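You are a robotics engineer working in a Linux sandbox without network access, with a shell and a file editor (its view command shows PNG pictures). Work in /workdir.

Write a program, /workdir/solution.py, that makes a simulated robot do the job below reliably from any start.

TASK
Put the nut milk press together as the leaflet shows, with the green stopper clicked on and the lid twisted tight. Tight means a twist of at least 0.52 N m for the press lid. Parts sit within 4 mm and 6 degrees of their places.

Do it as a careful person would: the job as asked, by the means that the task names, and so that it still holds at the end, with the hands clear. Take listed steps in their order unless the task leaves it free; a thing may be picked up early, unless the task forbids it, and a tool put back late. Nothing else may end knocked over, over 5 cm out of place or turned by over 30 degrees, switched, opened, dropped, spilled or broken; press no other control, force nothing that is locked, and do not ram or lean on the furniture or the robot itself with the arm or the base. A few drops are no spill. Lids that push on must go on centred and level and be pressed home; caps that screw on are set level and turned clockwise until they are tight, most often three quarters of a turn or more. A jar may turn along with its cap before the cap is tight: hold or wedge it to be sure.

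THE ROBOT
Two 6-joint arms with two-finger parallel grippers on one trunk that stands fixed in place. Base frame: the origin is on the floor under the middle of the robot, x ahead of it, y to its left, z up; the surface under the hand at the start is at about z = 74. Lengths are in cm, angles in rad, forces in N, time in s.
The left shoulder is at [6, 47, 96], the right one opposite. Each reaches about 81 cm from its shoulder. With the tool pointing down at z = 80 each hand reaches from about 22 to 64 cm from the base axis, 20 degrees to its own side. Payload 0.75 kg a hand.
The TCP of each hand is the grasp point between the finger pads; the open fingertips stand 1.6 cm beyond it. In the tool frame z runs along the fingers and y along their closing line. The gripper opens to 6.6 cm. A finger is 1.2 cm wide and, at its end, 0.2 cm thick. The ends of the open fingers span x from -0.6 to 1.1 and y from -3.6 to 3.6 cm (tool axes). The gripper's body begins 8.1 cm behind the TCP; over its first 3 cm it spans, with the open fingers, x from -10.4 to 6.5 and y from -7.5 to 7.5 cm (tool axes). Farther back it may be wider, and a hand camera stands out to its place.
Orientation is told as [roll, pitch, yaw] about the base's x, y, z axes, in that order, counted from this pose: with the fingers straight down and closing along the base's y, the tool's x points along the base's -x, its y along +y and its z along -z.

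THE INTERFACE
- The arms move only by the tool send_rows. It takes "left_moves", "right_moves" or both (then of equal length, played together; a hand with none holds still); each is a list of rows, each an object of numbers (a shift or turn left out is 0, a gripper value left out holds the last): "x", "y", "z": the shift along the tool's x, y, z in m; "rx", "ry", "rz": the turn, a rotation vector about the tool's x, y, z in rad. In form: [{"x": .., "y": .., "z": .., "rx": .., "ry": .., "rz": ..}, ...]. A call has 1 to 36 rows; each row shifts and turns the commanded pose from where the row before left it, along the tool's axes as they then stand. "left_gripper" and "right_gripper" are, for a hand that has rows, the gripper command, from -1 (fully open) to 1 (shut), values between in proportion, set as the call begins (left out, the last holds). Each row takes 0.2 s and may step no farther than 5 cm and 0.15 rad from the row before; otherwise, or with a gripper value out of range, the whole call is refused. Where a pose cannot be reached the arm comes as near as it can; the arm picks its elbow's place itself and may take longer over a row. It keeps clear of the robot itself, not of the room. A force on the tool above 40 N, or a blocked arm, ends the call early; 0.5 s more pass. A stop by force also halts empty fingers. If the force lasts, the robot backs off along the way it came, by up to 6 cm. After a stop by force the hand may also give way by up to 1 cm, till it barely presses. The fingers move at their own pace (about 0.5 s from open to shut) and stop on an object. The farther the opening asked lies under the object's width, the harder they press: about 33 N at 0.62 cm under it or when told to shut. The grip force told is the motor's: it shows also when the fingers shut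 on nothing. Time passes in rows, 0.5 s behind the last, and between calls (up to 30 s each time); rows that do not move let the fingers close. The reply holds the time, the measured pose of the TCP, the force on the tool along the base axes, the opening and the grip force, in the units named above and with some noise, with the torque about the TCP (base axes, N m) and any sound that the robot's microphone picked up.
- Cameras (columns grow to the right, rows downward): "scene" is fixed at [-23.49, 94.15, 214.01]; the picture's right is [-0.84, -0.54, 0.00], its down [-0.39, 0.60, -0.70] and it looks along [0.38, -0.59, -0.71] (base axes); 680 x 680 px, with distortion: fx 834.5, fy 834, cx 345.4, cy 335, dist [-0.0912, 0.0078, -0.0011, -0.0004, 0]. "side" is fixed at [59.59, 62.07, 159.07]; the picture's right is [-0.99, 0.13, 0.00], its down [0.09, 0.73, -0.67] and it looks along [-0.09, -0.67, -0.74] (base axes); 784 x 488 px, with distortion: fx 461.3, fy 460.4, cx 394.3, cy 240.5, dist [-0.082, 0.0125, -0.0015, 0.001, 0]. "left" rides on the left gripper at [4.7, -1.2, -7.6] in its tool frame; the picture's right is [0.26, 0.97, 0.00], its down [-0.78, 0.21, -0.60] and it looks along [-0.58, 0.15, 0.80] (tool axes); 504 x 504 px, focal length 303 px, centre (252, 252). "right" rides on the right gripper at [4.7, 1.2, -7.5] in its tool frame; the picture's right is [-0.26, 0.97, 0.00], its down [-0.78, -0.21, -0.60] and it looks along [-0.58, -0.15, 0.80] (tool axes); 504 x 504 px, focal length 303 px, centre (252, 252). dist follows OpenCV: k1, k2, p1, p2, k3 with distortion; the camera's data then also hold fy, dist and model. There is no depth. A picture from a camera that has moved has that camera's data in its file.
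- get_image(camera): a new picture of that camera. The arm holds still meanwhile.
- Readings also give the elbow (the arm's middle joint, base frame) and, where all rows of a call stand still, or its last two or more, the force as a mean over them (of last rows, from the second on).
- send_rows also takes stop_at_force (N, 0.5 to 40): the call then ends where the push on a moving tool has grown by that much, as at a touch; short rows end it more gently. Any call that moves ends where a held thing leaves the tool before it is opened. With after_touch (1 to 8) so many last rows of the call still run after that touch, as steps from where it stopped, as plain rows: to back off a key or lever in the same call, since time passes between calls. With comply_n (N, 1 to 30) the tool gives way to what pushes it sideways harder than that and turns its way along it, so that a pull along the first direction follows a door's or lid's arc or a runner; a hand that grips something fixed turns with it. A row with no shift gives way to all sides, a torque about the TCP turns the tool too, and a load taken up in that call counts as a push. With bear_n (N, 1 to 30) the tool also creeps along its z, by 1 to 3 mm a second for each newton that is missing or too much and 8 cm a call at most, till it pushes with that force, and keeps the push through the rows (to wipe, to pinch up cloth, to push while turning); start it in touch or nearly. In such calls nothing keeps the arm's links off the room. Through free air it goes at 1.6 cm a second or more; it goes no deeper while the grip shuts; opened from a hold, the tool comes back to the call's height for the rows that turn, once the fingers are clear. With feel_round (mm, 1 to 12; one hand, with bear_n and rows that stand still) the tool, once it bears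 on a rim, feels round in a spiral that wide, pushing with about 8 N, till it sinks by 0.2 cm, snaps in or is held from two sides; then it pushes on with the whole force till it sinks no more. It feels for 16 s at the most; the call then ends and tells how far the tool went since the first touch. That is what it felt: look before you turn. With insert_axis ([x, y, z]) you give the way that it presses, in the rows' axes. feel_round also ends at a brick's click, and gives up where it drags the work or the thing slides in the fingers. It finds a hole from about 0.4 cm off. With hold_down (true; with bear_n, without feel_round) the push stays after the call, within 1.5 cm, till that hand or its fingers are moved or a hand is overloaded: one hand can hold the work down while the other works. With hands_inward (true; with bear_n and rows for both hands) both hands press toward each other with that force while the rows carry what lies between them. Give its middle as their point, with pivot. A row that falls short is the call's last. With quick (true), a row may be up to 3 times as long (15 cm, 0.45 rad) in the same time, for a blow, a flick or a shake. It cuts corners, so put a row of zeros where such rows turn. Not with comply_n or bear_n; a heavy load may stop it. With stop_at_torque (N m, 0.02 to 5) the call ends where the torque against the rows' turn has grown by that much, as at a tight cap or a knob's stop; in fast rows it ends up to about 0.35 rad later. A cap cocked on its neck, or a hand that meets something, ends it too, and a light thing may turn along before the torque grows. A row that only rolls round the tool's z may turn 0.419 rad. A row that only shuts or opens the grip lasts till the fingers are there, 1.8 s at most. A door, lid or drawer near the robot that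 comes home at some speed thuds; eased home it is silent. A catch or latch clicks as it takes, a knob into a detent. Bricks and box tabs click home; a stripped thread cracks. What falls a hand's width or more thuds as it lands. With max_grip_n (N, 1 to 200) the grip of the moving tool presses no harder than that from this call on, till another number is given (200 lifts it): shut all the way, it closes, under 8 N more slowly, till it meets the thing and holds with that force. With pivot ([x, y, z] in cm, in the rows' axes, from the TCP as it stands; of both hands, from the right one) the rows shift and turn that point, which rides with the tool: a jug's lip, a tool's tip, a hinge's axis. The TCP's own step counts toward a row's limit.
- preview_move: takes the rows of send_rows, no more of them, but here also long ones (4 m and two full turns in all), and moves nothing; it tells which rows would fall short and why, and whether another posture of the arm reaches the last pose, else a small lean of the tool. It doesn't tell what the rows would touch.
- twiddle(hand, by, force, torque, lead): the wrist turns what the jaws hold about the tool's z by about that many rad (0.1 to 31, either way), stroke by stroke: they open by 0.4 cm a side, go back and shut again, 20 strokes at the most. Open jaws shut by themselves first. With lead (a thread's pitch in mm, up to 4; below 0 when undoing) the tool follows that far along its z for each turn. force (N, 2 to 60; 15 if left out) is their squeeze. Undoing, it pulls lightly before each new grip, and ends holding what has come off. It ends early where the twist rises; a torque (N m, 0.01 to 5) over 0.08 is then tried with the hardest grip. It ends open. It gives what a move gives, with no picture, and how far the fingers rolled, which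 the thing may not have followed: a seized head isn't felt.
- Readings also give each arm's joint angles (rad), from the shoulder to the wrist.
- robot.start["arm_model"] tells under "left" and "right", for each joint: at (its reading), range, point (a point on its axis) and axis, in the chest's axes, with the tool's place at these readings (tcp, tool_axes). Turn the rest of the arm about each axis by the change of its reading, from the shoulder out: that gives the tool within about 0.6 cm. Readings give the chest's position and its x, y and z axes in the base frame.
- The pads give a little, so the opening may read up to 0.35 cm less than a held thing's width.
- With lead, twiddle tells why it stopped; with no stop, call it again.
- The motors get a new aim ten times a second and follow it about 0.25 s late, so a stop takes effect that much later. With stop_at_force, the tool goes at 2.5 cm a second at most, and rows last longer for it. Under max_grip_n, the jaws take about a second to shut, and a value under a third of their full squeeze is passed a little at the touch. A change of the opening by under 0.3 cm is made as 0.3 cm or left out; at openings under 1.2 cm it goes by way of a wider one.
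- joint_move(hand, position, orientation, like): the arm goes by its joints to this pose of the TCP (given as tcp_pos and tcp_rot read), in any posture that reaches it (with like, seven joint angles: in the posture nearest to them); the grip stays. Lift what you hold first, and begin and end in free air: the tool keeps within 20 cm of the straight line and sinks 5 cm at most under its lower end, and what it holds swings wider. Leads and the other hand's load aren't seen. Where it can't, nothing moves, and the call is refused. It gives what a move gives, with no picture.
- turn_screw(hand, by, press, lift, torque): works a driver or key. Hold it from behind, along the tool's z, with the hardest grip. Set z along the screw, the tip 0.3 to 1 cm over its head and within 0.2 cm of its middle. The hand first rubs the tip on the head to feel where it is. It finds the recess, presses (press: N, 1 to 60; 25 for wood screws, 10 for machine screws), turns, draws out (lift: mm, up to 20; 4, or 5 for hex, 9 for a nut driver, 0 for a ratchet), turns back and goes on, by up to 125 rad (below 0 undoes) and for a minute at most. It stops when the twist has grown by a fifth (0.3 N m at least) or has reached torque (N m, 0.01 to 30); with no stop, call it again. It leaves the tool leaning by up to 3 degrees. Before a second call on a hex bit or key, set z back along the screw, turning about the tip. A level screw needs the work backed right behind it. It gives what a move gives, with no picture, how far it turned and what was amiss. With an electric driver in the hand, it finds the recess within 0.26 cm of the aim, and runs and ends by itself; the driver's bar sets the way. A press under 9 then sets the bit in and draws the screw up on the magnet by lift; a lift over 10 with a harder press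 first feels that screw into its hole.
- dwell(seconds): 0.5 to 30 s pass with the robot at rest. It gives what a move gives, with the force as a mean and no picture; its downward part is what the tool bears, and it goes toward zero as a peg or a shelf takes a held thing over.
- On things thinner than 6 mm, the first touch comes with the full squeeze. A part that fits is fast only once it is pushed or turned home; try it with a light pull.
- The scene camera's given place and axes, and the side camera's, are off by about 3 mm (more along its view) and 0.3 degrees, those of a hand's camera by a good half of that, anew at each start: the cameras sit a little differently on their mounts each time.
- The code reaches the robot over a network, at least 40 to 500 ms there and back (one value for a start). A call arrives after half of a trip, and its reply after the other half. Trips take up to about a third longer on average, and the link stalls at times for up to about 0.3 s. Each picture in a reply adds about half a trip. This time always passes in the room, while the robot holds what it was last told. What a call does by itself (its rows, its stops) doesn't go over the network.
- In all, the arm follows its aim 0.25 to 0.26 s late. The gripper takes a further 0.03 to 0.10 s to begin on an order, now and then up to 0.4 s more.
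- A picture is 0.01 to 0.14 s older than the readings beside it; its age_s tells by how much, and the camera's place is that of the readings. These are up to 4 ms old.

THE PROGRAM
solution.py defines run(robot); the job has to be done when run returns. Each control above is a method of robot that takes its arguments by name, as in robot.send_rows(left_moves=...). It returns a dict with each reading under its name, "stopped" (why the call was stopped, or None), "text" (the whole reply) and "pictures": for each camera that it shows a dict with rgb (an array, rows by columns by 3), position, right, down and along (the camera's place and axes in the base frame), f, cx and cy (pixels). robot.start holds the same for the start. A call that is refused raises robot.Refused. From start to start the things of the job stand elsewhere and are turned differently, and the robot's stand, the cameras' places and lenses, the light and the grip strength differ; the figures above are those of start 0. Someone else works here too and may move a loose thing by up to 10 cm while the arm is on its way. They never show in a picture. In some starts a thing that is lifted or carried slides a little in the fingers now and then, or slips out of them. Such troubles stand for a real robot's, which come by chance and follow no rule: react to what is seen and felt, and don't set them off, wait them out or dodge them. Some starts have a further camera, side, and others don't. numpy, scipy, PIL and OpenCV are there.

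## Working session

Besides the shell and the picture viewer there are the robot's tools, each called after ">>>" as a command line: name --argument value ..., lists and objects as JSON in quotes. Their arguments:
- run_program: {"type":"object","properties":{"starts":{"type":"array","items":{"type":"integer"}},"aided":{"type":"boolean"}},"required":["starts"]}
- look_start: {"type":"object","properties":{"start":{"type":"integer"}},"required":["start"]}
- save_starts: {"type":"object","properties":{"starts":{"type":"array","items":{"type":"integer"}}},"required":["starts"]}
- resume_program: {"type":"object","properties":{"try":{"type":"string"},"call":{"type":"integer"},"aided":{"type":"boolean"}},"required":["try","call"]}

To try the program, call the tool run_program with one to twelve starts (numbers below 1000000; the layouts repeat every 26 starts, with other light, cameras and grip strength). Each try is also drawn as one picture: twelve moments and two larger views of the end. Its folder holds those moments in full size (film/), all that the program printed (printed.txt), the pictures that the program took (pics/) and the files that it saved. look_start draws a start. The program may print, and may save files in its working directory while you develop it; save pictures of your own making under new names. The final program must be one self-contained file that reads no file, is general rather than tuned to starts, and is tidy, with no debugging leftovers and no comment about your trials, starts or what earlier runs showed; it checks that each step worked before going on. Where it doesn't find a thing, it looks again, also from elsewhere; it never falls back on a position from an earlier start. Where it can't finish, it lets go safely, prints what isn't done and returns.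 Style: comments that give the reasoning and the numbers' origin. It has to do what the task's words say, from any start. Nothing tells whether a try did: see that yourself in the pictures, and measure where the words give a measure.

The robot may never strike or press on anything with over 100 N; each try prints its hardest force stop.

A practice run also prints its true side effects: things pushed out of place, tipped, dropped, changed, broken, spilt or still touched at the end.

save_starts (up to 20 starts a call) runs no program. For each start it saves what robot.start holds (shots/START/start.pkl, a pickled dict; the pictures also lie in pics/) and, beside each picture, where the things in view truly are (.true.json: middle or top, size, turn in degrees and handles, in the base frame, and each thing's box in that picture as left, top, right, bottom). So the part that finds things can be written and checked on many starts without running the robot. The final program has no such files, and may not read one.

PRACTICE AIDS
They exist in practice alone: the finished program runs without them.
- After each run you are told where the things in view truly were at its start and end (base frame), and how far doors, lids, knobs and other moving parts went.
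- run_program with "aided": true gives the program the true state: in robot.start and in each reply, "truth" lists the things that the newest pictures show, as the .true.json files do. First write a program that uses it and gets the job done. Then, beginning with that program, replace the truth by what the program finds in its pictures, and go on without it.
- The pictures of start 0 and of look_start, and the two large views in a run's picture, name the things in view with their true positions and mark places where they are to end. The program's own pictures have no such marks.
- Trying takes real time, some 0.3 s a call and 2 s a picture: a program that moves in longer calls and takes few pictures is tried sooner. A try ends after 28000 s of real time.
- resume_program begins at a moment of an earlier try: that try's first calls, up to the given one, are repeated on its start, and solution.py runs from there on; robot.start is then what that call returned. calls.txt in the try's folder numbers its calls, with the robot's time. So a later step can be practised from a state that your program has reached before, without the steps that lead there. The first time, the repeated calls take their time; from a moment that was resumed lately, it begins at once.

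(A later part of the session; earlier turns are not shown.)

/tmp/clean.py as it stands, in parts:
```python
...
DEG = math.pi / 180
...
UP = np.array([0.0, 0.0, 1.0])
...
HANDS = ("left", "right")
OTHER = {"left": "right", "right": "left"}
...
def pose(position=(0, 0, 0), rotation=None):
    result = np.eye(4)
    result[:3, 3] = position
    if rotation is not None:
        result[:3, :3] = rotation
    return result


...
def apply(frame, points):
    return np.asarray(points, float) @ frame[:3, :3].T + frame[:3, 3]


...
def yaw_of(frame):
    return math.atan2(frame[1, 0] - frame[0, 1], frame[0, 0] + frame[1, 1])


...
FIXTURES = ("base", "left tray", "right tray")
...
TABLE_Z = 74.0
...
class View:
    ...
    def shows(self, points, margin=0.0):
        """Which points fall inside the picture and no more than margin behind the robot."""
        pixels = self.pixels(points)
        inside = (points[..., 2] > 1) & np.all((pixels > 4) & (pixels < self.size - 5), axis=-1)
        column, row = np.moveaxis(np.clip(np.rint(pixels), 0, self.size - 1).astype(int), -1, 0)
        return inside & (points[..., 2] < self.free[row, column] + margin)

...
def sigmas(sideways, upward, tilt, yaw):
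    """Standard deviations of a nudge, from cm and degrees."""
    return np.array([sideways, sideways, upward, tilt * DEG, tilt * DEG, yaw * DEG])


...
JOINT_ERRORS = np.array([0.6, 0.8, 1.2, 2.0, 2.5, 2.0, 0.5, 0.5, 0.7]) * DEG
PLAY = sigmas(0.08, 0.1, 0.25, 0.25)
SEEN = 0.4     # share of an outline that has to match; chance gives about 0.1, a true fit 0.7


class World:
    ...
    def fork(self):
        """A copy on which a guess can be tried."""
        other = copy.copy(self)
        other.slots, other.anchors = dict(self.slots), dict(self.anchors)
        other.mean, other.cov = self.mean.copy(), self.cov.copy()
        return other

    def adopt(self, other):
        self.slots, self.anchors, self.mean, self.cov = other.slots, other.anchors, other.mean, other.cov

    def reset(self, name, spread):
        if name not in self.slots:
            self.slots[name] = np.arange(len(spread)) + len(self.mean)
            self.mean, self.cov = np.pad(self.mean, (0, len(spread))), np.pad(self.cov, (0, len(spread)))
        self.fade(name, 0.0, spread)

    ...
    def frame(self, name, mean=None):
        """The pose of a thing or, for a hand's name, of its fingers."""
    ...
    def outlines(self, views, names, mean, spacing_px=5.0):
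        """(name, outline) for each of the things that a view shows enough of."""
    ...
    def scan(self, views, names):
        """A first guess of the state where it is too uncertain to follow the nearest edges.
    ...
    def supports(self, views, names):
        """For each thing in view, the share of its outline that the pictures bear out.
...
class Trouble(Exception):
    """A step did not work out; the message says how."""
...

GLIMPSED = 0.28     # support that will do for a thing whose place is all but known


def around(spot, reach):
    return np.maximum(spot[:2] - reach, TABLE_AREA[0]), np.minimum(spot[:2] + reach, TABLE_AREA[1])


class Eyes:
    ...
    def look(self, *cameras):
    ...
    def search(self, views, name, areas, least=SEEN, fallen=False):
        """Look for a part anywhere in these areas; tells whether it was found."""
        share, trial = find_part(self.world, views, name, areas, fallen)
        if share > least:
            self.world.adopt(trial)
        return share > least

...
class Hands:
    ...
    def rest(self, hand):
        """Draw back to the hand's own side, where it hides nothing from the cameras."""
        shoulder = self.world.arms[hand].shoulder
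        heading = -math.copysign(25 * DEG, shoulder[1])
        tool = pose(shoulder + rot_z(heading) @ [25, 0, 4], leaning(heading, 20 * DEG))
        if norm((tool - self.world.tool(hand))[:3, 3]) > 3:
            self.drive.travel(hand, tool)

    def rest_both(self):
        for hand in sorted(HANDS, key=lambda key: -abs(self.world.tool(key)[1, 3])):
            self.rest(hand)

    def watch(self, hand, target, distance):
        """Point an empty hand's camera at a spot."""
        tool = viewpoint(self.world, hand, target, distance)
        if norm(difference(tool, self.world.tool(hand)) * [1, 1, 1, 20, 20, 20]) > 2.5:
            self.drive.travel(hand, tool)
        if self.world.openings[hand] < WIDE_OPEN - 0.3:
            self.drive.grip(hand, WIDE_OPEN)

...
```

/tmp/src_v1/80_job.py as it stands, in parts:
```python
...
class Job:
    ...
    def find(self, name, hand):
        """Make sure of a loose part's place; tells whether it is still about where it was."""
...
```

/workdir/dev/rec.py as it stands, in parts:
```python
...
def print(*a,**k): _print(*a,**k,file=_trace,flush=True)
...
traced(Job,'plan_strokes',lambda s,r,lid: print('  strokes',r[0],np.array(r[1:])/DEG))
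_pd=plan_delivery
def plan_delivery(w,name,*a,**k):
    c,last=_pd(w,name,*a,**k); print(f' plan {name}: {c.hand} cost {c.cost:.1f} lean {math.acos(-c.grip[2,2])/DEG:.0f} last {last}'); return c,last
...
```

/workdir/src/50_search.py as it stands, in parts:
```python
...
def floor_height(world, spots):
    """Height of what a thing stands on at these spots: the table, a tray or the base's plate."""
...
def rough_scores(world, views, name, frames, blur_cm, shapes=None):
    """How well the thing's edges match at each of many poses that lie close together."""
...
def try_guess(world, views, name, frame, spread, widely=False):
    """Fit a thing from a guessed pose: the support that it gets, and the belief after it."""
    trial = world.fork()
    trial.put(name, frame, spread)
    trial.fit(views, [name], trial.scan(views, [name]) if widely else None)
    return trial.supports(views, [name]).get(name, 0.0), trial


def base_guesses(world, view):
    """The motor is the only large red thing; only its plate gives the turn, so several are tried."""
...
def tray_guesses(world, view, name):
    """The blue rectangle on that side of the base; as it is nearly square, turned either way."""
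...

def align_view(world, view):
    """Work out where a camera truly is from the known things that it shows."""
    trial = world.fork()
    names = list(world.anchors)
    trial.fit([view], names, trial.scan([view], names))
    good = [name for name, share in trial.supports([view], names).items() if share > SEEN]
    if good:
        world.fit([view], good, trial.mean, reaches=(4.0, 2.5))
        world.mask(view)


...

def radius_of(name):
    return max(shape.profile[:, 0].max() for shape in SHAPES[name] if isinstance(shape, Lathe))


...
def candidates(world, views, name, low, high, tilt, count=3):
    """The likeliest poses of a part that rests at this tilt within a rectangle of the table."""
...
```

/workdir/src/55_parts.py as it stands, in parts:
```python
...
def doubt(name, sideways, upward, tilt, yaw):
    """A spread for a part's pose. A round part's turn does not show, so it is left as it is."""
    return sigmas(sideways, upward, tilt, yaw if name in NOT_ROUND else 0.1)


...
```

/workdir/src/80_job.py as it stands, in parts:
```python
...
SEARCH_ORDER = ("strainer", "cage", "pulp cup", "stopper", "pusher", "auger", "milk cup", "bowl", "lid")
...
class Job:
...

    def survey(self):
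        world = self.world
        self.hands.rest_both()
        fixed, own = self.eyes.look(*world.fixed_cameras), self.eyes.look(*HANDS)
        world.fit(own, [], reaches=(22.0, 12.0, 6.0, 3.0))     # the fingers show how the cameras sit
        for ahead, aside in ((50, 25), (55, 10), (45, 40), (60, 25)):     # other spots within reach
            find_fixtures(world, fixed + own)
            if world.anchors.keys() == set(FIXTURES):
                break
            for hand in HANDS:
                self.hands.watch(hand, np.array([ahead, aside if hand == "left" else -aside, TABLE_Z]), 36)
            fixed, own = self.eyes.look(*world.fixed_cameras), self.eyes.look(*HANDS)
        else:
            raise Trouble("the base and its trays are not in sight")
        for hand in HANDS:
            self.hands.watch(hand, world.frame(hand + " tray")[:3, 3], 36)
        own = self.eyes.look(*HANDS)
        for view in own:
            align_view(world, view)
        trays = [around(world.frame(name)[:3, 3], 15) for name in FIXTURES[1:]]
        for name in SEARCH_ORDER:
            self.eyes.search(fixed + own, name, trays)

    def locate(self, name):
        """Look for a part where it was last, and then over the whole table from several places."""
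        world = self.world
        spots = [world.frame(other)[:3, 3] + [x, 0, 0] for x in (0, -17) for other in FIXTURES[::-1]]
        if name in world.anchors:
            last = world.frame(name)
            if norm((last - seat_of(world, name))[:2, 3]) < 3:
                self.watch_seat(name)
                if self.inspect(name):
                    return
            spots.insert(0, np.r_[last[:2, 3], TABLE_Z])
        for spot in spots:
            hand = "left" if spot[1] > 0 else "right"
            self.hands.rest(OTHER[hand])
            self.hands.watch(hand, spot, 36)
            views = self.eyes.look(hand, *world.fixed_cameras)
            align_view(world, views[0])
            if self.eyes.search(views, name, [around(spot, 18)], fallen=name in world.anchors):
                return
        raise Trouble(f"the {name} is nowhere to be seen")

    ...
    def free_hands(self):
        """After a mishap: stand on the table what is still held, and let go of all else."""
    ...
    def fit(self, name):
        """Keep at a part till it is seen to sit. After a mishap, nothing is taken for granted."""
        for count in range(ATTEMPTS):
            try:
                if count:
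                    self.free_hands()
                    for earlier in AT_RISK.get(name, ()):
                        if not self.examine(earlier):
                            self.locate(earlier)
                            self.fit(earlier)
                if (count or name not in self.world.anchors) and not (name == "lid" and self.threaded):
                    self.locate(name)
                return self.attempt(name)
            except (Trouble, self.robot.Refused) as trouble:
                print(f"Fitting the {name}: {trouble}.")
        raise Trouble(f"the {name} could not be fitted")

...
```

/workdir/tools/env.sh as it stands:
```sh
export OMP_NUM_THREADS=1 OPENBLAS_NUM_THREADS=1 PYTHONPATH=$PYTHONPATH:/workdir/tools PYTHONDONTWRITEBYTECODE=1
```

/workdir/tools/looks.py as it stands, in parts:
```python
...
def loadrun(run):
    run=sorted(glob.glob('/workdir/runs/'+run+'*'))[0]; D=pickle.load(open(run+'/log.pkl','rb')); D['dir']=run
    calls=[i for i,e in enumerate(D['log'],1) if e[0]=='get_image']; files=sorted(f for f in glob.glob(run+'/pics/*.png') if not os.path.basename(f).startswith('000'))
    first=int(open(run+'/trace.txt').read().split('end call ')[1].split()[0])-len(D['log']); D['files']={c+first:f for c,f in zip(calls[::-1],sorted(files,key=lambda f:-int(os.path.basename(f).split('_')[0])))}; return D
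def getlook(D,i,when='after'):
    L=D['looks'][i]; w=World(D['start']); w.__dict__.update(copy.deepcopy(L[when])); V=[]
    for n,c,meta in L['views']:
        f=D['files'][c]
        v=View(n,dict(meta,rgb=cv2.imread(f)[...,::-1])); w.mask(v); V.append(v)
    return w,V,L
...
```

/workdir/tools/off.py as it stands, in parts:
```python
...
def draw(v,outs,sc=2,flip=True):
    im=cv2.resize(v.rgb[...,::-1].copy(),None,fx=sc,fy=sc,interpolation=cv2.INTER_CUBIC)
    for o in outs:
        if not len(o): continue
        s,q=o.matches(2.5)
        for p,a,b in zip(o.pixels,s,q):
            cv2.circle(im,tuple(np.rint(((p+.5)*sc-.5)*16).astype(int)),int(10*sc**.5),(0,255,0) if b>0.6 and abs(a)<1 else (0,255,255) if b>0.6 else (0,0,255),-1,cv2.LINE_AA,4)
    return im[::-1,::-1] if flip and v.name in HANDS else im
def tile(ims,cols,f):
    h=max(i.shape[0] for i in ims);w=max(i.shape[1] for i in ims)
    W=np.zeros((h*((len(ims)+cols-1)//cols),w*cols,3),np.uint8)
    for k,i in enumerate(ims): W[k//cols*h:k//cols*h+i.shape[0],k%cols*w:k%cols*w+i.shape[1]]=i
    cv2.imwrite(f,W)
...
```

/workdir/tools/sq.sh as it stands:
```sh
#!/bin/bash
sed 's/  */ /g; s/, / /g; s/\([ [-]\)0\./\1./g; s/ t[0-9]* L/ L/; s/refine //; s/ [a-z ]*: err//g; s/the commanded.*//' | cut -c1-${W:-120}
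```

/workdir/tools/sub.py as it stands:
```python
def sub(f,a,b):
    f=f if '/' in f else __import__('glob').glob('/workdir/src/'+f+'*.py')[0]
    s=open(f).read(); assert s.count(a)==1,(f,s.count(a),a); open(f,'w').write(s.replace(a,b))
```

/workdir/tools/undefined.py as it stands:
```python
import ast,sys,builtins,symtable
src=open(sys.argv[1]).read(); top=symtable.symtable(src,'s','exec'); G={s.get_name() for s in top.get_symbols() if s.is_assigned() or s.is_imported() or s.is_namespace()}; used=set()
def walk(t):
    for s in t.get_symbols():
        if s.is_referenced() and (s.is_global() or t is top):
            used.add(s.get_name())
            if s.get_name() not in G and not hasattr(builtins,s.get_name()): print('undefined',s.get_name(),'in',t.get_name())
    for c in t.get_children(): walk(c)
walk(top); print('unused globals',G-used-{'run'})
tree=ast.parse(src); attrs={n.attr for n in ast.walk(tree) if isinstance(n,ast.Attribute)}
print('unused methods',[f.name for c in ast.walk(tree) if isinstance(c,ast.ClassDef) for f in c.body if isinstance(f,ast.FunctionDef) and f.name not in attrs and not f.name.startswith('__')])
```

View /tmp/o.png

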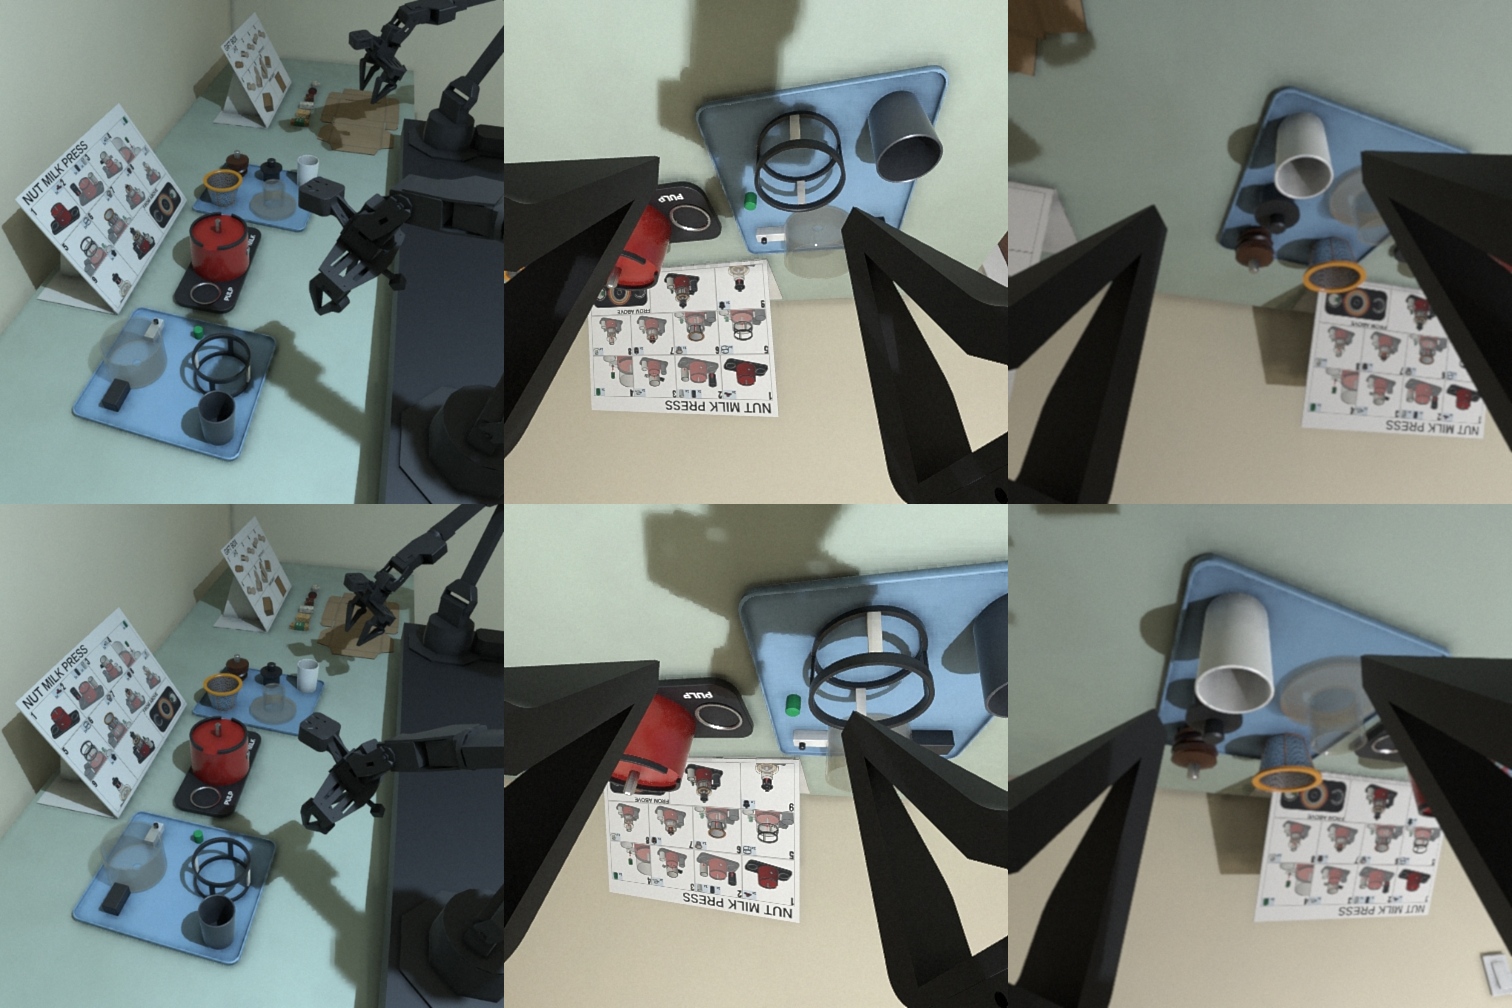

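```bash
cd /workdir; . tools/env.sh; python3 - <<'E'
from sub import sub
import re
s=open('src/50_search.py').read()
a=s.index('def align_view'); b=s.index('def radius_of')
s=s[:a]+'''def align_view(world, view, names):
    """Work out where a camera truly is from these known things; gives those that it shows."""
    trial = world.fork()
    trial.fit([view], names, trial.scan([view], names))
    good = [name for name, share in trial.supports([view], names).items() if share > GLIMPSED]
    if good:
        world.fit([view], good, trial.mean, reaches=(4.0, 2.5))
    return good


def find_fixture(world, views, name):
    """Look for the base or a tray in each view, and try the best finds on the other views too."""
    finds = [(*try_guess(world, [view], name, guess, sigmas(3.0, 0.03, 0.05, 5.0)), view) for view in views
             for guess in (base_guesses(world, view) if name == "base" else tray_guesses(world, view, name))]
    checked = []
    for _, trial, source in sorted(finds, key=lambda find: -find[0])[:3]:
        for view in views:
            if view is not source:
                align_view(trial, view, [name])
        checked.append((trial.supports(views, [name]).get(name, 0.0), trial))
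    share, trial = max(checked, key=lambda find: find[0])
    # Parts that are not yet known hide about a third of a tray's edge.
    if share > (SEEN if name == "base" else GLIMPSED):
        world.adopt(trial)
    return name in world.anchors


'''+s[b:]
open('src/50_search.py','w').write(s)
sub('70','''GLIMPSED = 0.28     # support that will do for a thing whose place is all but known


''','''
''')
sub('40','''SEEN = 0.4     # share of an outline that has to match; chance gives about 0.1, a true fit 0.7
''','''SEEN = 0.4          # share of an outline that has to match; chance gives about 0.1, a true fit 0.7
GLIMPSED = 0.28     # the share that will do for a thing whose place is all but known
''')
s=open('src/80_job.py').read()
a=s.index('    def survey'); b=s.index('    def locate')
s=s[:a]+'''    def find_base(self, fixed):
        """The fixed cameras are ten times better known than the hands', so they go first."""
        if find_fixture(self.world, fixed, "base"):
            return
        for aside, ahead in itertools.product((10, -10, 30, -30), (55, 40)):     # all within reach
            hand = "left" if aside > 0 else "right"
            self.hands.rest(OTHER[hand])
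            self.hands.watch(hand, np.array([ahead, aside, TABLE_Z]), 36)
            if find_fixture(self.world, self.eyes.look(hand), "base"):
                return
        raise Trouble("the base is nowhere to be seen")

    def calibrate(self, hand):
        """Learn an arm's errors from the base; what is known of them is dropped if it does not fit."""
        world = self.world
        for distance in (30, 24, 36, 27):
            self.hands.watch(hand, apply(world.frame("base"), 5 * UP), distance)
            views, trial = self.eyes.look(hand), world.fork()
            align_view(trial, views[0], ["base"])
            if trial.supports(views, ["base"]).get("base", 0) > SEEN:
                return world.adopt(trial)
            world.reset(hand + " joints", JOINT_ERRORS)
        raise Trouble(f"the {hand} camera does not show the base")

    def find_tray(self, hand, fixed):
        """Find the tray on this hand's side of the base; gives the hand's view of it."""
        world, name, side = self.world, hand + " tray", 1 if hand == "left" else -1
        beside = [world.frame("base")[:3, 3] + [x, side * y, 0] for x, y in ((-5, 30), (-15, 30), (-5, 42))]
        for spot in (next(tray_guesses(world, fixed[0], name))[:3, 3], *beside):
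            self.hands.watch(hand, spot, 36)
            views = self.eyes.look(hand)
            if find_fixture(world, views + fixed, name):
                break
        else:
            raise Trouble(f"the {name} is nowhere to be seen")
        if norm(spot - world.frame(name)[:3, 3]) > 4:
            self.hands.watch(hand, world.frame(name)[:3, 3], 36)
            views = self.eyes.look(hand)
            align_view(world, views[0], ["base", name])
        return views[0]

    def survey(self):
        world = self.world
        self.hands.rest_both()
        fixed = self.eyes.look(*world.fixed_cameras)
        # The fingers in the hands' own pictures show how those cameras sit.
        world.fit(self.eyes.look(*HANDS), [], reaches=(22.0, 12.0, 6.0, 3.0))
        self.find_base(fixed)
        own = []
        for hand in HANDS:
            self.calibrate(hand)
            own.append(self.find_tray(hand, fixed))
        trays = [around(world.frame(name)[:3, 3], 15) for name in FIXTURES[1:]]
        for name in SEARCH_ORDER:
            self.eyes.search(fixed + own, name, trays)

'''+s[b:]
open('src/80_job.py','w').write(s)
sub('80','align_view(world, views[0])\n','align_view(world, views[0], list(world.anchors))\n')
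sub('80','''                if count:
                    self.free_hands()
''','''                if count:
                    self.free_hands()
                    for hand in HANDS if count > 1 else ():
                        self.calibrate(hand)
''')
sub('dev/rec.py','''_pd=plan_delivery
''','''_ff=find_fixture
def find_fixture(w,views,name):
    r=_ff(w,views,name); print(f'  [{REC.n}] fixture',name,r,*[f"{v.name} {w.supports([v],[name]).get(name,0):.2f}" for v in views if r],w.frame(name)[:2,3] if r else '',round(yaw_of(w.frame(name))/DEG) if r else ''); return r
_av=align_view
def align_view(w,view,names):
    r=_av(w,view,names)
    if view.name in HANDS and 'base' in names: print(f'  [{REC.n}] align',view.name,np.array(list(w.supports([view],names).values())))
    return r
_pd=plan_delivery
''')
E
echo '{"noside":1,"until":"pulp cup"}' > dev/cfg.json; tools/build.sh solution.py dev/rec.py; tools/build.sh /tmp/clean.py; python3 tools/undefined.py /tmp/clean.py; grep -n "bowl" runs/021_start9/trace.txt | head -3;  sed -n '/== bowl/,/== stopper/p' runs/021_start9/trace.txt | tools/sq.sh | head -30
```

```text
unused globals set()
unused methods []
8:  [10 t16 L7] search bowl 1.00 bowl: err [ 0.1   0.39 -0.  ] tilt 0.0/0 yaw -83.3/-84.0 | 
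40:== bowl call 68 t 120 cpu 39
41: plan bowl: left cost 4.1 lean 35 last True
== bowl call 68 t 120 cpu 39
 plan bowl: left cost 4.1 lean 35 last True
 [72 L21] bowl .68 [.13 .16 .01] tilt .0/0 yaw -83.6/-84.0 | 
 [75 L22] bowl .67 [.08 .18 . ] tilt .0/0 yaw -83.4/-84.0 | 
 [76] settle x1 [-.08 .05 -.08]
 [77] settle x1 [-.1 .06 -.04]
 [78] grip left .31 F 33.0
 [80 L23] bowl .35 [ .06 .13 -.03] tilt 1.3/1 yaw -77.1/-77.0 | 
 [85 L24] bowl .61 [ .13 .14 -.07] tilt .2/0 yaw -89.8/-90.0 | [ .09 .14 -. ] tilt .0/0
 [86] settle x1 [-.19 .13 -.13]
 [88 L25] bowl .35 [ .02 .16 -.23] tilt 5.1/4 yaw -91.8/-92.0 | [ .09 .13 -. ] tilt .0/0
 [94] settle x6 [-1.21 1.01 -.54]
 [95] lower [-.98 .84 .32] [-5.3 4.5 2.3] h 2.96
 [96] lower [-.89 .74 .57] [-3.3 2.8 2.6] h 2.94
 [97] lower [-.62 .34 .76] [-2.1 1.0 3.4] h 2.32
 [98] lower [-.51 .5 .27] [.0 .0 -.8] h 1.50
 [99] lower [-.34 .41 .25] [.3 .2 -.1] h .34
 [100] lower [-.3 .36 .46] [-4.0 5.0 1.8] h .24
 [106 L26] bowl .63 [ .1 .07 -.02] tilt 3.7/4 yaw -92.1/-92.0 | [ .1 .13 -. ] tilt .0/0
 SEAT bowl True [-.09 .02 .36] true [55.4 -1.7 87.9]
Fitting the bowl: the bowl does not sit as it should.
 [118 L27] pulp cup .80 [.19 .1 .02] tilt .7/0 | [ .1 .11 -.01] tilt .0/0
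 SEAT pulp cup True [.02 .15 . ] true [55.4 8.6 79.2]
 [122 L28] milk cup .79 [ .01 .09 -.02] tilt .6/0 | [ .1 .12 -.01] tilt .0/0
 SEAT milk cup True [ .08 -.05 -.03] true [55.7 -12.4 79.2]
 [126 L29] bowl .67 [.07 .05 . ] tilt 3.6/4 yaw -92.0/-92.0 | [ .11 .12 -.01] tilt .0/0
 SEAT bowl True [-.14 .01 .39] true [55.4 -1.7 87.9]
 plan bowl: right cost 2.6 lean 35 last True
 [131 L30] bowl .69 [.06 .03 .01] tilt 3.6/4 yaw -92.0/-92.0 | 
 [134 L31] bowl .57 [.06 .02 .02] tilt 3.6/4 yaw -92.0/-92.0 | 
```

>>> run_program --starts '[11,10,9,5,2,1]' --aided true

```text
start 11: the program ran to its end; ended at 24 s after 13 calls; force stops 0; side effects: none; picture: runs/023_start11/film.png
truly, at the start (base frame, cm): milk cup middle [42.4, -29.9, 78.2], turned -94.0 degrees; pulp cup middle [43.6, 47.1, 78.2], turned -92.0 degrees; press bowl middle [62.3, 37.9, 77.9], turned -92.0 degrees; wiper cage middle [46.3, 36.5, 77.4], turned -92.0 degrees; cone strainer middle [62.5, -16.9, 77.6], turned -94.0 degrees; auger middle [62.4, -30.4, 78.1], turned -94.0 degrees; pusher middle [52.5, -29.7, 77.7], turned -94.0 degrees; spout stopper middle [53.5, 28.7, 75.5], turned -92.0 degrees; press lid middle [48.9, -16.9, 77.8], turned -94.0 degrees; milk press motor base middle [55.5, 8.0, 80.6], turned -90.0 degrees; milk press fittings tray middle [53.5, -22.2, 74.5], turned -94.0 degrees
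truly, at the end (base frame, cm): milk cup middle [42.4, -29.9, 78.2], turned -94.0 degrees; pulp cup middle [43.6, 47.1, 78.2], turned -92.0 degrees; press bowl middle [62.3, 37.9, 77.9], turned -92.0 degrees; wiper cage middle [46.3, 36.5, 77.4], turned -92.0 degrees; cone strainer middle [62.5, -16.9, 77.6], turned -94.0 degrees; auger middle [62.4, -30.4, 78.1], turned -94.0 degrees; pusher middle [52.5, -29.7, 77.7], turned -94.0 degrees; spout stopper middle [53.5, 28.7, 75.5], turned -92.0 degrees; press lid middle [48.9, -16.9, 77.8], turned -94.0 degrees; milk press fittings tray middle [53.5, -22.2, 74.5], turned -94.0 degrees; milk press parts tray middle [53.9, 38.2, 74.5], turned -92.0 degrees; brown gift box lid flap middle [31.5, -53.9, 74.1], turned to 0.0 degrees (shut 90.0, open 0.0); milk press motor base middle [55.5, 8.0, 80.6], turned -90.0 degrees; brown gift box lid middle [31.5, -63.5, 74.1], turned to 0.0 degrees (shut 90.0, open 0.0); brown gift box right lid wing middle [41.5, -63.2, 74.1], turned to 0.0 degrees (shut 90.0, open 0.0); brown gift box left lid wing middle [21.5, -63.2, 74.1], turned to 0.0 degrees (shut 90.0, open 0.0)
truly, parts that move: brown gift box lid flap turns from 90 (shut) to 0 (open) degrees: 0 at the start, 0 to 0 on the way, 0 at the end; brown gift box lid turns from 90 (shut) to 0 (open) degrees: 0 at the start, 0 to 0 on the way, 0 at the end; brown gift box left lid wing turns from 90 (shut) to 0 (open) degrees: 0 at the start, 0 to 0 on the way, 0 at the end; brown gift box right lid wing turns from 90 (shut) to 0 (open) degrees: 0 at the start, 0 to 0 on the way, 0 at the end
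KeyboardInterrupt

start 10: the program ran to its end; ended at 28 s after 14 calls; force stops 0; side effects: none; picture: runs/023_start10/film.png
truly, at the start (base frame, cm): milk cup middle [41.6, -37.7, 78.2], turned -95.0 degrees; pulp cup middle [44.8, 41.1, 78.2], turned -91.0 degrees; press bowl middle [63.6, 32.2, 77.9], turned -91.0 degrees; wiper cage middle [47.6, 30.6, 77.4], turned -91.0 degrees; cone strainer middle [61.7, -24.7, 77.6], turned -95.0 degrees; auger middle [61.6, -38.3, 78.1], turned -95.0 degrees; pusher middle [51.6, -37.5, 77.7], turned -95.0 degrees; spout stopper middle [54.9, 22.9, 75.5], turned -91.0 degrees; press lid middle [48.1, -24.7, 77.8], turned -95.0 degrees; milk press motor base middle [55.5, 3.0, 80.6], turned -90.0 degrees; milk press fittings tray middle [52.7, -30.0, 74.5], turned -95.0 degrees
truly, at the end (base frame, cm): milk cup middle [41.6, -37.7, 78.2], turned -95.0 degrees; pulp cup middle [44.8, 41.1, 78.2], turned -91.0 degrees; press bowl middle [63.6, 32.2, 77.9], turned -91.0 degrees; wiper cage middle [47.6, 30.6, 77.4], turned -91.0 degrees; cone strainer middle [61.7, -24.7, 77.6], turned -95.0 degrees; auger middle [61.6, -38.3, 78.1], turned -95.0 degrees; pusher middle [51.6, -37.5, 77.7], turned -95.0 degrees; spout stopper middle [54.9, 22.9, 75.5], turned -91.0 degrees; press lid middle [48.1, -24.7, 77.8], turned -95.0 degrees; milk press fittings tray middle [52.7, -30.0, 74.5], turned -95.0 degrees; milk press parts tray middle [55.1, 32.4, 74.5], turned -91.0 degrees; brown gift box lid flap middle [31.5, -58.9, 74.1], turned to 0.0 degrees (shut 90.0, open 0.0); brown gift box right lid wing middle [41.5, -68.2, 74.1], turned to 0.0 degrees (shut 90.0, open 0.0); brown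 gift box lid middle [31.5, -68.5, 74.1], turned to 0.0 degrees (shut 90.0, open 0.0); brown gift box left lid wing middle [21.5, -68.2, 74.1], turned to 0.0 degrees (shut 90.0, open 0.0); milk press motor base middle [55.5, 3.0, 80.6], turned -90.0 degrees
truly, parts that move: brown gift box lid flap turns from 90 (shut) to 0 (open) degrees: 0 at the start, 0 to 0 on the way, 0 at the end; brown gift box lid turns from 90 (shut) to 0 (open) degrees: 0 at the start, 0 to 0 on the way, 0 at the end; brown gift box left lid wing turns from 90 (shut) to 0 (open) degrees: 0 at the start, 0 to 0 on the way, 0 at the end; brown gift box right lid wing turns from 90 (shut) to 0 (open) degrees: 0 at the start, 0 to 0 on the way, 0 at the end
KeyboardInterrupt

start 9: the program ran to its end; ended at 25 s after 16 calls; force stops 0; side effects: none; picture: runs/023_start9/film.png
truly, at the start (base frame, cm): milk cup middle [44.1, -44.7, 78.2], turned -79.0 degrees; pulp cup middle [40.9, 35.8, 78.2], turned -84.0 degrees; press bowl middle [60.7, 29.5, 77.9], turned -84.0 degrees; wiper cage middle [45.0, 25.7, 77.4], turned -84.0 degrees; cone strainer middle [60.0, -26.8, 77.6], turned -79.0 degrees; auger middle [63.5, -39.9, 78.1], turned -79.0 degrees; pusher middle [53.7, -41.8, 77.7], turned -79.0 degrees; spout stopper middle [53.3, 19.1, 75.5], turned -84.0 degrees; press lid middle [46.9, -30.4, 77.8], turned -79.0 degrees; milk press motor base middle [55.5, -2.0, 80.6], turned -90.0 degrees; milk press fittings tray middle [52.8, -34.4, 74.5], turned -79.0 degrees
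truly, at the end (base frame, cm): milk cup middle [44.1, -44.7, 78.2], turned -79.0 degrees; pulp cup middle [40.9, 35.8, 78.2], turned -84.0 degrees; press bowl middle [60.7, 29.5, 77.9], turned -84.0 degrees; wiper cage middle [45.0, 25.7, 77.4], turned -84.0 degrees; cone strainer middle [60.0, -26.8, 77.6], turned -79.0 degrees; auger middle [63.5, -39.9, 78.1], turned -79.0 degrees; pusher middle [53.7, -41.8, 77.7], turned -79.0 degrees; spout stopper middle [53.3, 19.1, 75.5], turned -84.0 degrees; press lid middle [46.9, -30.4, 77.8], turned -79.0 degrees; milk press fittings tray middle [52.8, -34.4, 74.5], turned -79.0 degrees; milk press parts tray middle [52.3, 28.5, 74.5], turned -84.0 degrees; brown gift box lid flap middle [31.5, -63.9, 74.1], turned to 0.0 degrees (shut 90.0, open 0.0); brown gift box lid middle [31.5, -73.5, 74.1], turned to 0.0 degrees (shut 90.0, open 0.0); brown gift box right lid wing middle [41.5, -73.2, 74.1], turned to 0.0 degrees (shut 90.0, open 0.0); brown gift box left lid wing middle [21.5, -73.2, 74.1], turned to 0.0 degrees (shut 90.0, open 0.0); milk press motor base middle [55.5, -2.0, 80.6], turned -90.0 degrees
truly, parts that move: brown gift box lid flap turns from 90 (shut) to 0 (open) degrees: 0 at the start, 0 to 0 on the way, 0 at the end; brown gift box lid turns from 90 (shut) to 0 (open) degrees: 0 at the start, 0 to 0 on the way, 0 at the end; brown gift box right lid wing turns from 90 (shut) to 0 (open) degrees: 0 at the start, 0 to 0 on the way, 0 at the end; brown gift box left lid wing turns from 90 (shut) to 0 (open) degrees: 0 at the start, 0 to 0 on the way, 0 at the end
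KeyboardInterrupt

start 5: the program ran to its end; ended at 28 s after 13 calls; force stops 0; side effects: none; picture: runs/023_start5/film.png
truly, at the start (base frame, cm): milk cup middle [43.5, -33.0, 78.2], turned -88.0 degrees; pulp cup middle [42.3, 46.2, 78.2], turned -86.0 degrees; press bowl middle [61.9, 39.2, 77.9], turned -86.0 degrees; wiper cage middle [46.1, 36.0, 77.4], turned -86.0 degrees; cone strainer middle [62.0, -17.9, 77.6], turned -88.0 degrees; auger middle [63.4, -31.4, 78.1], turned -88.0 degrees; pusher middle [53.4, -31.7, 77.7], turned -88.0 degrees; spout stopper middle [54.2, 29.1, 75.5], turned -86.0 degrees; press lid middle [48.5, -19.4, 77.8], turned -88.0 degrees; milk press motor base middle [55.5, 8.0, 80.6], turned -90.0 degrees; milk press fittings tray middle [53.7, -24.2, 74.5], turned -88.0 degrees
truly, at the end (base frame, cm): milk cup middle [43.5, -33.0, 78.2], turned -88.0 degrees; pulp cup middle [42.3, 46.2, 78.2], turned -86.0 degrees; press bowl middle [61.9, 39.2, 77.9], turned -86.0 degrees; wiper cage middle [46.1, 36.0, 77.4], turned -86.0 degrees; cone strainer middle [62.0, -17.9, 77.6], turned -88.0 degrees; auger middle [63.4, -31.4, 78.1], turned -88.0 degrees; pusher middle [53.4, -31.7, 77.7], turned -88.0 degrees; spout stopper middle [54.2, 29.1, 75.5], turned -86.0 degrees; press lid middle [48.5, -19.4, 77.8], turned -88.0 degrees; milk press fittings tray middle [53.7, -24.2, 74.5], turned -88.0 degrees; milk press parts tray middle [53.4, 38.6, 74.5], turned -86.0 degrees; brown gift box lid flap middle [31.5, -53.9, 74.1], turned to 0.0 degrees (shut 90.0, open 0.0); brown gift box right lid wing middle [41.6, -63.2, 74.1], turned to 0.0 degrees (shut 90.0, open 0.0); brown gift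 box lid middle [31.5, -63.5, 74.1], turned to 0.0 degrees (shut 90.0, open 0.0); brown gift box left lid wing middle [21.5, -63.2, 74.1], turned to 0.0 degrees (shut 90.0, open 0.0); milk press motor base middle [55.5, 8.0, 80.6], turned -90.0 degrees
truly, parts that move: brown gift box lid flap turns from 90 (shut) to 0 (open) degrees: 0 at the start, 0 to 0 on the way, 0 at the end; brown gift box lid turns from 90 (shut) to 0 (open) degrees: 0 at the start, 0 to 0 on the way, 0 at the end; brown gift box left lid wing turns from 90 (shut) to 0 (open) degrees: 0 at the start, 0 to 0 on the way, 0 at the end; brown gift box right lid wing turns from 90 (shut) to 0 (open) degrees: 0 at the start, 0 to 0 on the way, 0 at the end
KeyboardInterrupt

start 2: the program ran to its end; ended at 37 s after 19 calls; force stops 0; side effects: none; picture: runs/023_start2/film.png
truly, at the start (base frame, cm): milk cup middle [44.0, -41.4, 78.2], turned -89.0 degrees; pulp cup middle [44.8, 37.9, 78.2], turned -93.0 degrees; press bowl middle [63.3, 28.3, 77.9], turned -93.0 degrees; wiper cage middle [47.2, 27.3, 77.4], turned -93.0 degrees; cone strainer middle [62.8, -26.6, 77.6], turned -89.0 degrees; auger middle [64.0, -40.0, 78.1], turned -89.0 degrees; pusher middle [54.0, -40.2, 77.7], turned -89.0 degrees; spout stopper middle [54.2, 19.3, 75.5], turned -93.0 degrees; press lid middle [49.3, -27.8, 77.8], turned -89.0 degrees; milk press motor base middle [55.5, -2.0, 80.6], turned -90.0 degrees; milk press fittings tray middle [54.4, -32.7, 74.5], turned -89.0 degrees; milk press parts tray middle [54.8, 28.8, 74.5], turned -93.0 degrees
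truly, at the end (base frame, cm): milk cup middle [44.0, -41.4, 78.2], turned -89.0 degrees; pulp cup middle [44.8, 37.9, 78.2], turned -93.0 degrees; press bowl middle [63.3, 28.3, 77.9], turned -93.0 degrees; wiper cage middle [47.2, 27.3, 77.4], turned -93.0 degrees; cone strainer middle [62.8, -26.6, 77.6], turned -89.0 degrees; auger middle [64.0, -40.0, 78.1], turned -89.0 degrees; pusher middle [54.0, -40.2, 77.7], turned -89.0 degrees; spout stopper middle [54.2, 19.3, 75.5], turned -93.0 degrees; press lid middle [49.3, -27.8, 77.8], turned -89.0 degrees; milk press fittings tray middle [54.4, -32.7, 74.5], turned -89.0 degrees; milk press parts tray middle [54.8, 28.8, 74.5], turned -93.0 degrees; brown gift box lid flap middle [31.5, -63.9, 74.1], turned to 0.0 degrees (shut 90.0, open 0.0); brown gift box lid middle [31.5, -73.5, 74.1], turned to 0.0 degrees (shut 90.0, open 0.0); brown gift box right lid wing middle [41.5, -73.2, 74.1], turned to 0.0 degrees (shut 90.0, open 0.0); milk press motor base middle [55.5, -2.0, 80.6], turned -90.0 degrees; brown gift box left lid wing middle [21.5, -73.2, 74.1], turned to 0.0 degrees (shut 90.0, open 0.0)
truly, parts that move: brown gift box lid flap turns from 90 (shut) to 0 (open) degrees: 0 at the start, 0 to 0 on the way, 0 at the end; brown gift box lid turns from 90 (shut) to 0 (open) degrees: 0 at the start, 0 to 0 on the way, 0 at the end; brown gift box left lid wing turns from 90 (shut) to 0 (open) degrees: 0 at the start, 0 to 0 on the way, 0 at the end; brown gift box right lid wing turns from 90 (shut) to 0 (open) degrees: 0 at the start, 0 to 0 on the way, 0 at the end
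KeyboardInterrupt

start 1: the program ran to its end; ended at 23 s after 13 calls; force stops 0; side effects: none; picture: runs/023_start1/film.png
truly, at the start (base frame, cm): milk cup middle [43.0, -28.3, 78.2], turned -93.0 degrees; pulp cup middle [44.9, 52.0, 78.2], turned -90.0 degrees; press bowl middle [63.9, 43.6, 77.9], turned -90.0 degrees; wiper cage middle [47.9, 41.5, 77.4], turned -90.0 degrees; cone strainer middle [62.8, -14.9, 77.6], turned -93.0 degrees; auger middle [63.1, -28.4, 78.1], turned -93.0 degrees; pusher middle [53.1, -27.9, 77.7], turned -93.0 degrees; spout stopper middle [55.4, 34.1, 75.5], turned -90.0 degrees; press lid middle [49.3, -15.2, 77.8], turned -93.0 degrees; milk press motor base middle [55.5, 13.0, 80.6], turned -90.0 degrees; milk press fittings tray middle [54.0, -20.4, 74.5], turned -93.0 degrees
truly, at the end (base frame, cm): milk cup middle [43.0, -28.3, 78.2], turned -93.0 degrees; pulp cup middle [44.9, 52.0, 78.2], turned -90.0 degrees; press bowl middle [63.9, 43.6, 77.9], turned -90.0 degrees; wiper cage middle [47.9, 41.5, 77.4], turned -90.0 degrees; cone strainer middle [62.8, -14.9, 77.6], turned -93.0 degrees; auger middle [63.1, -28.4, 78.1], turned -93.0 degrees; pusher middle [53.1, -27.9, 77.7], turned -93.0 degrees; spout stopper middle [55.4, 34.1, 75.5], turned -90.0 degrees; press lid middle [49.3, -15.2, 77.8], turned -93.0 degrees; milk press fittings tray middle [54.0, -20.4, 74.5], turned -93.0 degrees; milk press parts tray middle [55.4, 43.6, 74.5], turned -90.0 degrees; brown gift box lid flap middle [31.5, -48.9, 74.1], turned to 0.0 degrees (shut 90.0, open 0.0); milk press motor base middle [55.5, 13.0, 80.6], turned -90.0 degrees; brown gift box lid middle [31.5, -58.5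, 74.1], turned to 0.0 degrees (shut 90.0, open 0.0); brown gift box right lid wing middle [41.5, -58.2, 74.1], turned to 0.0 degrees (shut 90.0, open 0.0); brown gift box left lid wing middle [21.5, -58.2, 74.1], turned to 0.0 degrees (shut 90.0, open 0.0)
truly, parts that move: brown gift box lid flap turns from 90 (shut) to 0 (open) degrees: 0 at the start, 0 to 0 on the way, 0 at the end; brown gift box lid turns from 90 (shut) to 0 (open) degrees: 0 at the start, 0 to 0 on the way, 0 at the end; brown gift box left lid wing turns from 90 (shut) to 0 (open) degrees: 0 at the start, 0 to 0 on the way, 0 at the end; brown gift box right lid wing turns from 90 (shut) to 0 (open) degrees: 0 at the start, 0 to 0 on the way, 0 at the end; brown gift box back wall turns from 90 (shut) to 0 (open) degrees: -0 at the start, -0 to -0 on the way, -0 at the end
KeyboardInterrupt
```

```bash
cd /workdir; for d in runs/023_*; do echo "# $d"; grep -E "NOSIDE|fixture|align|^end" $d/trace.txt | tr -s ' ' | tr '\n' ';'; echo; grep search $d/trace.txt | sed -E 's/.*search ([a-z ]*) ([01])\.00 *([a-z ]*: err \[ *([-0-9.]*) *([-0-9.]*).*|.*)/\1 \2 \4 \5/' | tr '\n' ';'; echo; done
```

```text
# runs/023_start1
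NOSIDE; [5] fixture base True scene 0.77 [55.93 12.19] -90; [7] align left [0.8]; [9] fixture left tray True left 0.57 scene 0.68 [55.27 43.22] -90; [11] align right [0.72]; [13] fixture right tray True right 0.57 scene 0.35 [ 53.49 -20.84] -93;end call 13 t 23 cpu 22 wall 68 in calls 19;
strainer 1 -0.39 -0.12;cage 1 -0.23 -0.13;pulp cup 1 -0.21 -0.06;stopper 1 -0.24 -0.24;pusher 1 -0.44 -0.22;auger 1 -0.47 -0.28;milk cup 1 9.76 56.7;bowl 1 -0.12 -0.18;lid 1 -0.49 -0.25;
# runs/023_start10
 [6] fixture base True scene 0.82 side 0.62 [56.25 2.67] -90; [8] align left [0.75]; [10] fixture left tray True left 0.55 scene 0.68 side 0.52 [55.23 32.43] -91; [12] align right [0.68]; [14] fixture right tray True right 0.47 scene 0.34 side 0.32 [ 52.8 -30.1] -95;end call 14 t 27 cpu 27 wall 79 in calls 23;
strainer 1 -0.07 -0.17;cage 1 -0. 0.03;pulp cup 1 0.04 0.1;stopper 1 0.05 0.01;pusher 1 0.03 -0.07;auger 1 -0.01 -0.09;milk cup 0  ;bowl 1 0.24 -0.06;lid 1 0.14 -0.05;
# runs/023_start11
NOSIDE; [5] fixture base True scene 0.77 [55.22 7.02] -90; [7] align left [0.77]; [9] fixture left tray True left 0.64 scene 0.69 [53.79 38.27] -92; [11] align right [0.71]; [13] fixture right tray True right 0.44 scene 0.45 [ 53.28 -22.63] -94;end call 13 t 24 cpu 21 wall 57 in calls 20;
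strainer 1 -0.17 -0.04;cage 1 0.02 0.07;pulp cup 1 0.04 0.14;stopper 1 0.01 0.18;pusher 1 -0.17 -0.2;auger 1 -0.11 -0.13;milk cup 1 -0.01 -0.2;bowl 1 0.06 0.14;lid 1 -0.13 -0.16;
# runs/023_start2
NOSIDE; [5] fixture base True scene 0.77 [55.08 -1.35] -89; [7] align left [0.71]; [9] fixture left tray True left 0.66 scene 0.39 [54.43 28.78] -93; [11] align left [0.59 0.67]; [13] align right [0.73]; [15] fixture right tray False ; [17] fixture right tray True right 0.47 scene 0.31 [ 54.26 -32.77] -89; [19] align right [0.4 0.54];end call 19 t 37 cpu 22 wall 75 in calls 29;
strainer 1 -0.24 0.36;cage 1 -0.19 0.;pulp cup 1 -0.23 0.07;stopper 1 0.02 0.02;pusher 1 -0.09 0.26;auger 1 -0.08 0.32;milk cup 1 -0.08 0.31;bowl 1 -0.15 0.23;lid 1 -0.15 0.28;
# runs/023_start5
NOSIDE; [5] fixture base True scene 0.75 [56.28 7.97] -90; [7] align left [0.79]; [9] fixture left tray True left 0.58 scene 0.74 [53.35 38.26] -86; [11] align right [0.74]; [13] fixture right tray True right 0.42 scene 0.35 [ 53.94 -24.64] -87;end call 13 t 27 cpu 21 wall 64 in calls 22;
strainer 1 0.21 -0.11;cage 1 0.09 -0.12;pulp cup 1 0.06 -0.1;stopper 1 0.03 -0.09;pusher 1 0.46 -0.35;auger 1 0.41 -0.12;milk cup 1 0.43 -0.54;bowl 1 0.12 0.03;lid 1 0.28 -0.35;
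# runs/023_start9
 [6] fixture base True scene 0.81 side 0.74 [55.71 -1.33] -90; [8] align left [0.75]; [10] fixture left tray True left 0.65 scene 0.51 side 0.61 [52.42 28.88] -83; [12] align left [0.46 0.6 ]; [14] align right [0.72]; [16] fixture right tray True right 0.53 scene 0.51 side 0.14 [ 52.98 -34.28] -79;end call 16 t 25 cpu 27 wall 74 in calls 22;
strainer 1 0.09 0.29;cage 1 0.15 0.35;pulp cup 1 0.08 0.36;stopper 1 0.1 0.41;pusher 1 0.24 0.25;auger 1 0.3 0.38;milk cup 1 0.18 0.27;bowl 1 0.21 0.34;lid 1 0.23 0.21;
```

```bash
cd /workdir; . tools/env.sh; cat tools/calls.py; python3 tools/calls.py 021_start9 81 96
```

```text
from looks import *
D=loadrun(sys.argv[1]); first=int(open(D['dir']+'/trace.txt').read().split('end call ')[1].split()[0])-len(D['log'])
for i,(k,a,r) in enumerate(D['log'],first+1):
    if int(sys.argv[2])<=i<=int(sys.argv[3]):
        if k=='get_image':
            T=[(t['centre'],t['yaw'],t['tilt']) for t in r.get('truth',[]) if NM.get(t['name']) in sys.argv[4:]]
            if T: print(i,'  pic',a['camera'],T)
            continue
        h='left' if 'left_moves' in a else 'right'; T=read_pose(r,h)
        print(i,h[0],len(a[h+'_moves']),np.array(r[h+'_tcp_pos']),(np.array(r[h+'_tcp_rot'])/DEG).round(1),'F',np.array(r[h+'_force']),'w',r[h+'_gripper_width'],*[f'{x}={np.round(y,2)}' for x,y in a.items() if 'moves' not in x and 'axis' not in x])
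81 r 12 [ 28.73 -36.64  99.75] [ -1.7 -19.8  26.8] F [ 2.4  1.8 -0.1] w 6.6
82 l 23 [50.02 -1.79 96.11] [ -3.9 -34.2 -83.7] F [-3.2  2.9 -1.5] w 0.31
83 r 10 [ 41.18 -12.49  99.46] [ -2.1 -40.4  44.6] F [-2.4 -1.5 -0.4] w 6.6
86 l 9 [50.17 -1.8  94.97] [ -3.9 -33.9 -83.6] F [-5.   4.5 -2.2] w 0.26
89 l 8 [49.56 -1.02 93.97] [ -4.3 -29.  -81.8] F [ 6.5 -5.3  0.4] w 0.26
90 l 10 [49.5  -1.06 94.32] [ -4.6 -28.8 -81.1] F [-4.7  5.1 -3.3] w 0.26
91 l 11 [49.35 -1.04 94.33] [ -4.9 -28.6 -81.3] F [-4.6  3.1 -2.1] w 0.26
92 l 11 [49.46 -1.07 94.43] [ -4.4 -29.1 -81.1] F [-0.7  1.8 -1. ] w 0.26
93 l 11 [49.37 -1.1  94.13] [ -4.9 -28.7 -81.3] F [-4.5  4.6 -2.1] w 0.26
94 l 11 [49.42 -1.13 94.11] [ -4.9 -28.8 -81.3] F [-4.7  4.1 -1.3] w 0.26
95 l 4 [49.67 -1.33 93.92] [ -4.2 -29.3 -81.8] F [-5.3  4.5  2.3] w 0.26
96 l 1 [49.75 -1.43 93.87] [ -4.  -29.6 -82. ] F [-3.3  2.8  2.6] w 0.26
```

```bash
cd /workdir; . tools/env.sh; cat > /tmp/mc.py <<'E'
from looks import *
ims=[]
for run in sys.argv[1:]:
    D=loadrun(run); i=[k for k,L in enumerate(D['looks']) if L['name']=='milk cup'][0]
    w,V,L=getlook(D,i,'before'); t=np.array(L['truth']['milk cup']['centre'])
    f=pose([*t[:2],floor_height(w,t[:2])])
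    s,tr=try_guess(w,V,'milk cup',f,doubt('milk cup',.5,.03,.1,5))
    print(run,'at truth',round(s,2),[round(tr.supports([v],['milk cup']).get('milk cup',0),2) for v in V],tr.frame('milk cup')[:2,3]-t[:2], 'rough',rough_scores(w,V,'milk cup',tr.frame('milk cup')[None],.3))
    for low,high in L['args'][0]:
        for fr in candidates(w,V,'milk cup',low,high,0.):
            s2,t2=try_guess(w,V,'milk cup',fr,doubt('milk cup',.5,.03,.1,5)); print('   ',fr[:2,3]-t[:2],round(s2,2),rough_scores(w,V,'milk cup',fr[None],.3))
    ims.append(draw(V[-1],[o for n,o in tr.outlines([V[-1]],[*tr.anchors],tr.mean)],1))
tile(ims,3,'/tmp/o.png')
E
python3 /tmp/mc.py 023_start1 023_start10 023_start5
```

```text
023_start1 at truth 0.51 [np.float32(0.45), 0, np.float32(0.52)] [-0.35 -0.13] rough [0.18]
    [ 5.93 59.22] 0.26 [0.1]
    [12.73 58.42] 0.16 [0.14]
    [ 9.83 56.22] 0.57 [0.17]
    [-0.31 -0.24] 0.49 [0.17]
    [6.99 9.66] 0.22 [0.09]
    [ 0.19 21.26] 0.24 [0.12]
023_start10 at truth 0.49 [np.float32(0.27), np.float32(0.65), 0, np.float32(0.51)] [-0.06 -0.01] rough [0.17]
    [ 7.02 58.2 ] 0.19 [0.09]
    [12.72 58.4 ] 0.17 [0.08]
    [ 2.12 59.5 ] 0.14 [0.1]
    [ 2.4 19.6] 0.2 [0.13]
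    [20.7 21.1] 0.2 [0.09]
    [19.2 21.8] 0.31 [0.09]
023_start5 at truth 0.44 [np.float32(0.46), 0, np.float32(0.42)] [ 0.37 -0.5 ] rough [0.14]
    [ 0.3 57. ] 0.14 [0.06]
    [12.1 57.4] 0.15 [0.12]
    [ 5.2 57.5] 0.2 [0.09]
    [ 0.44 -0.64] 0.43 [0.14]
    [ 1.14 19.36] 0.15 [0.11]
    [8.14 9.66] 0.12 [0.09]
```

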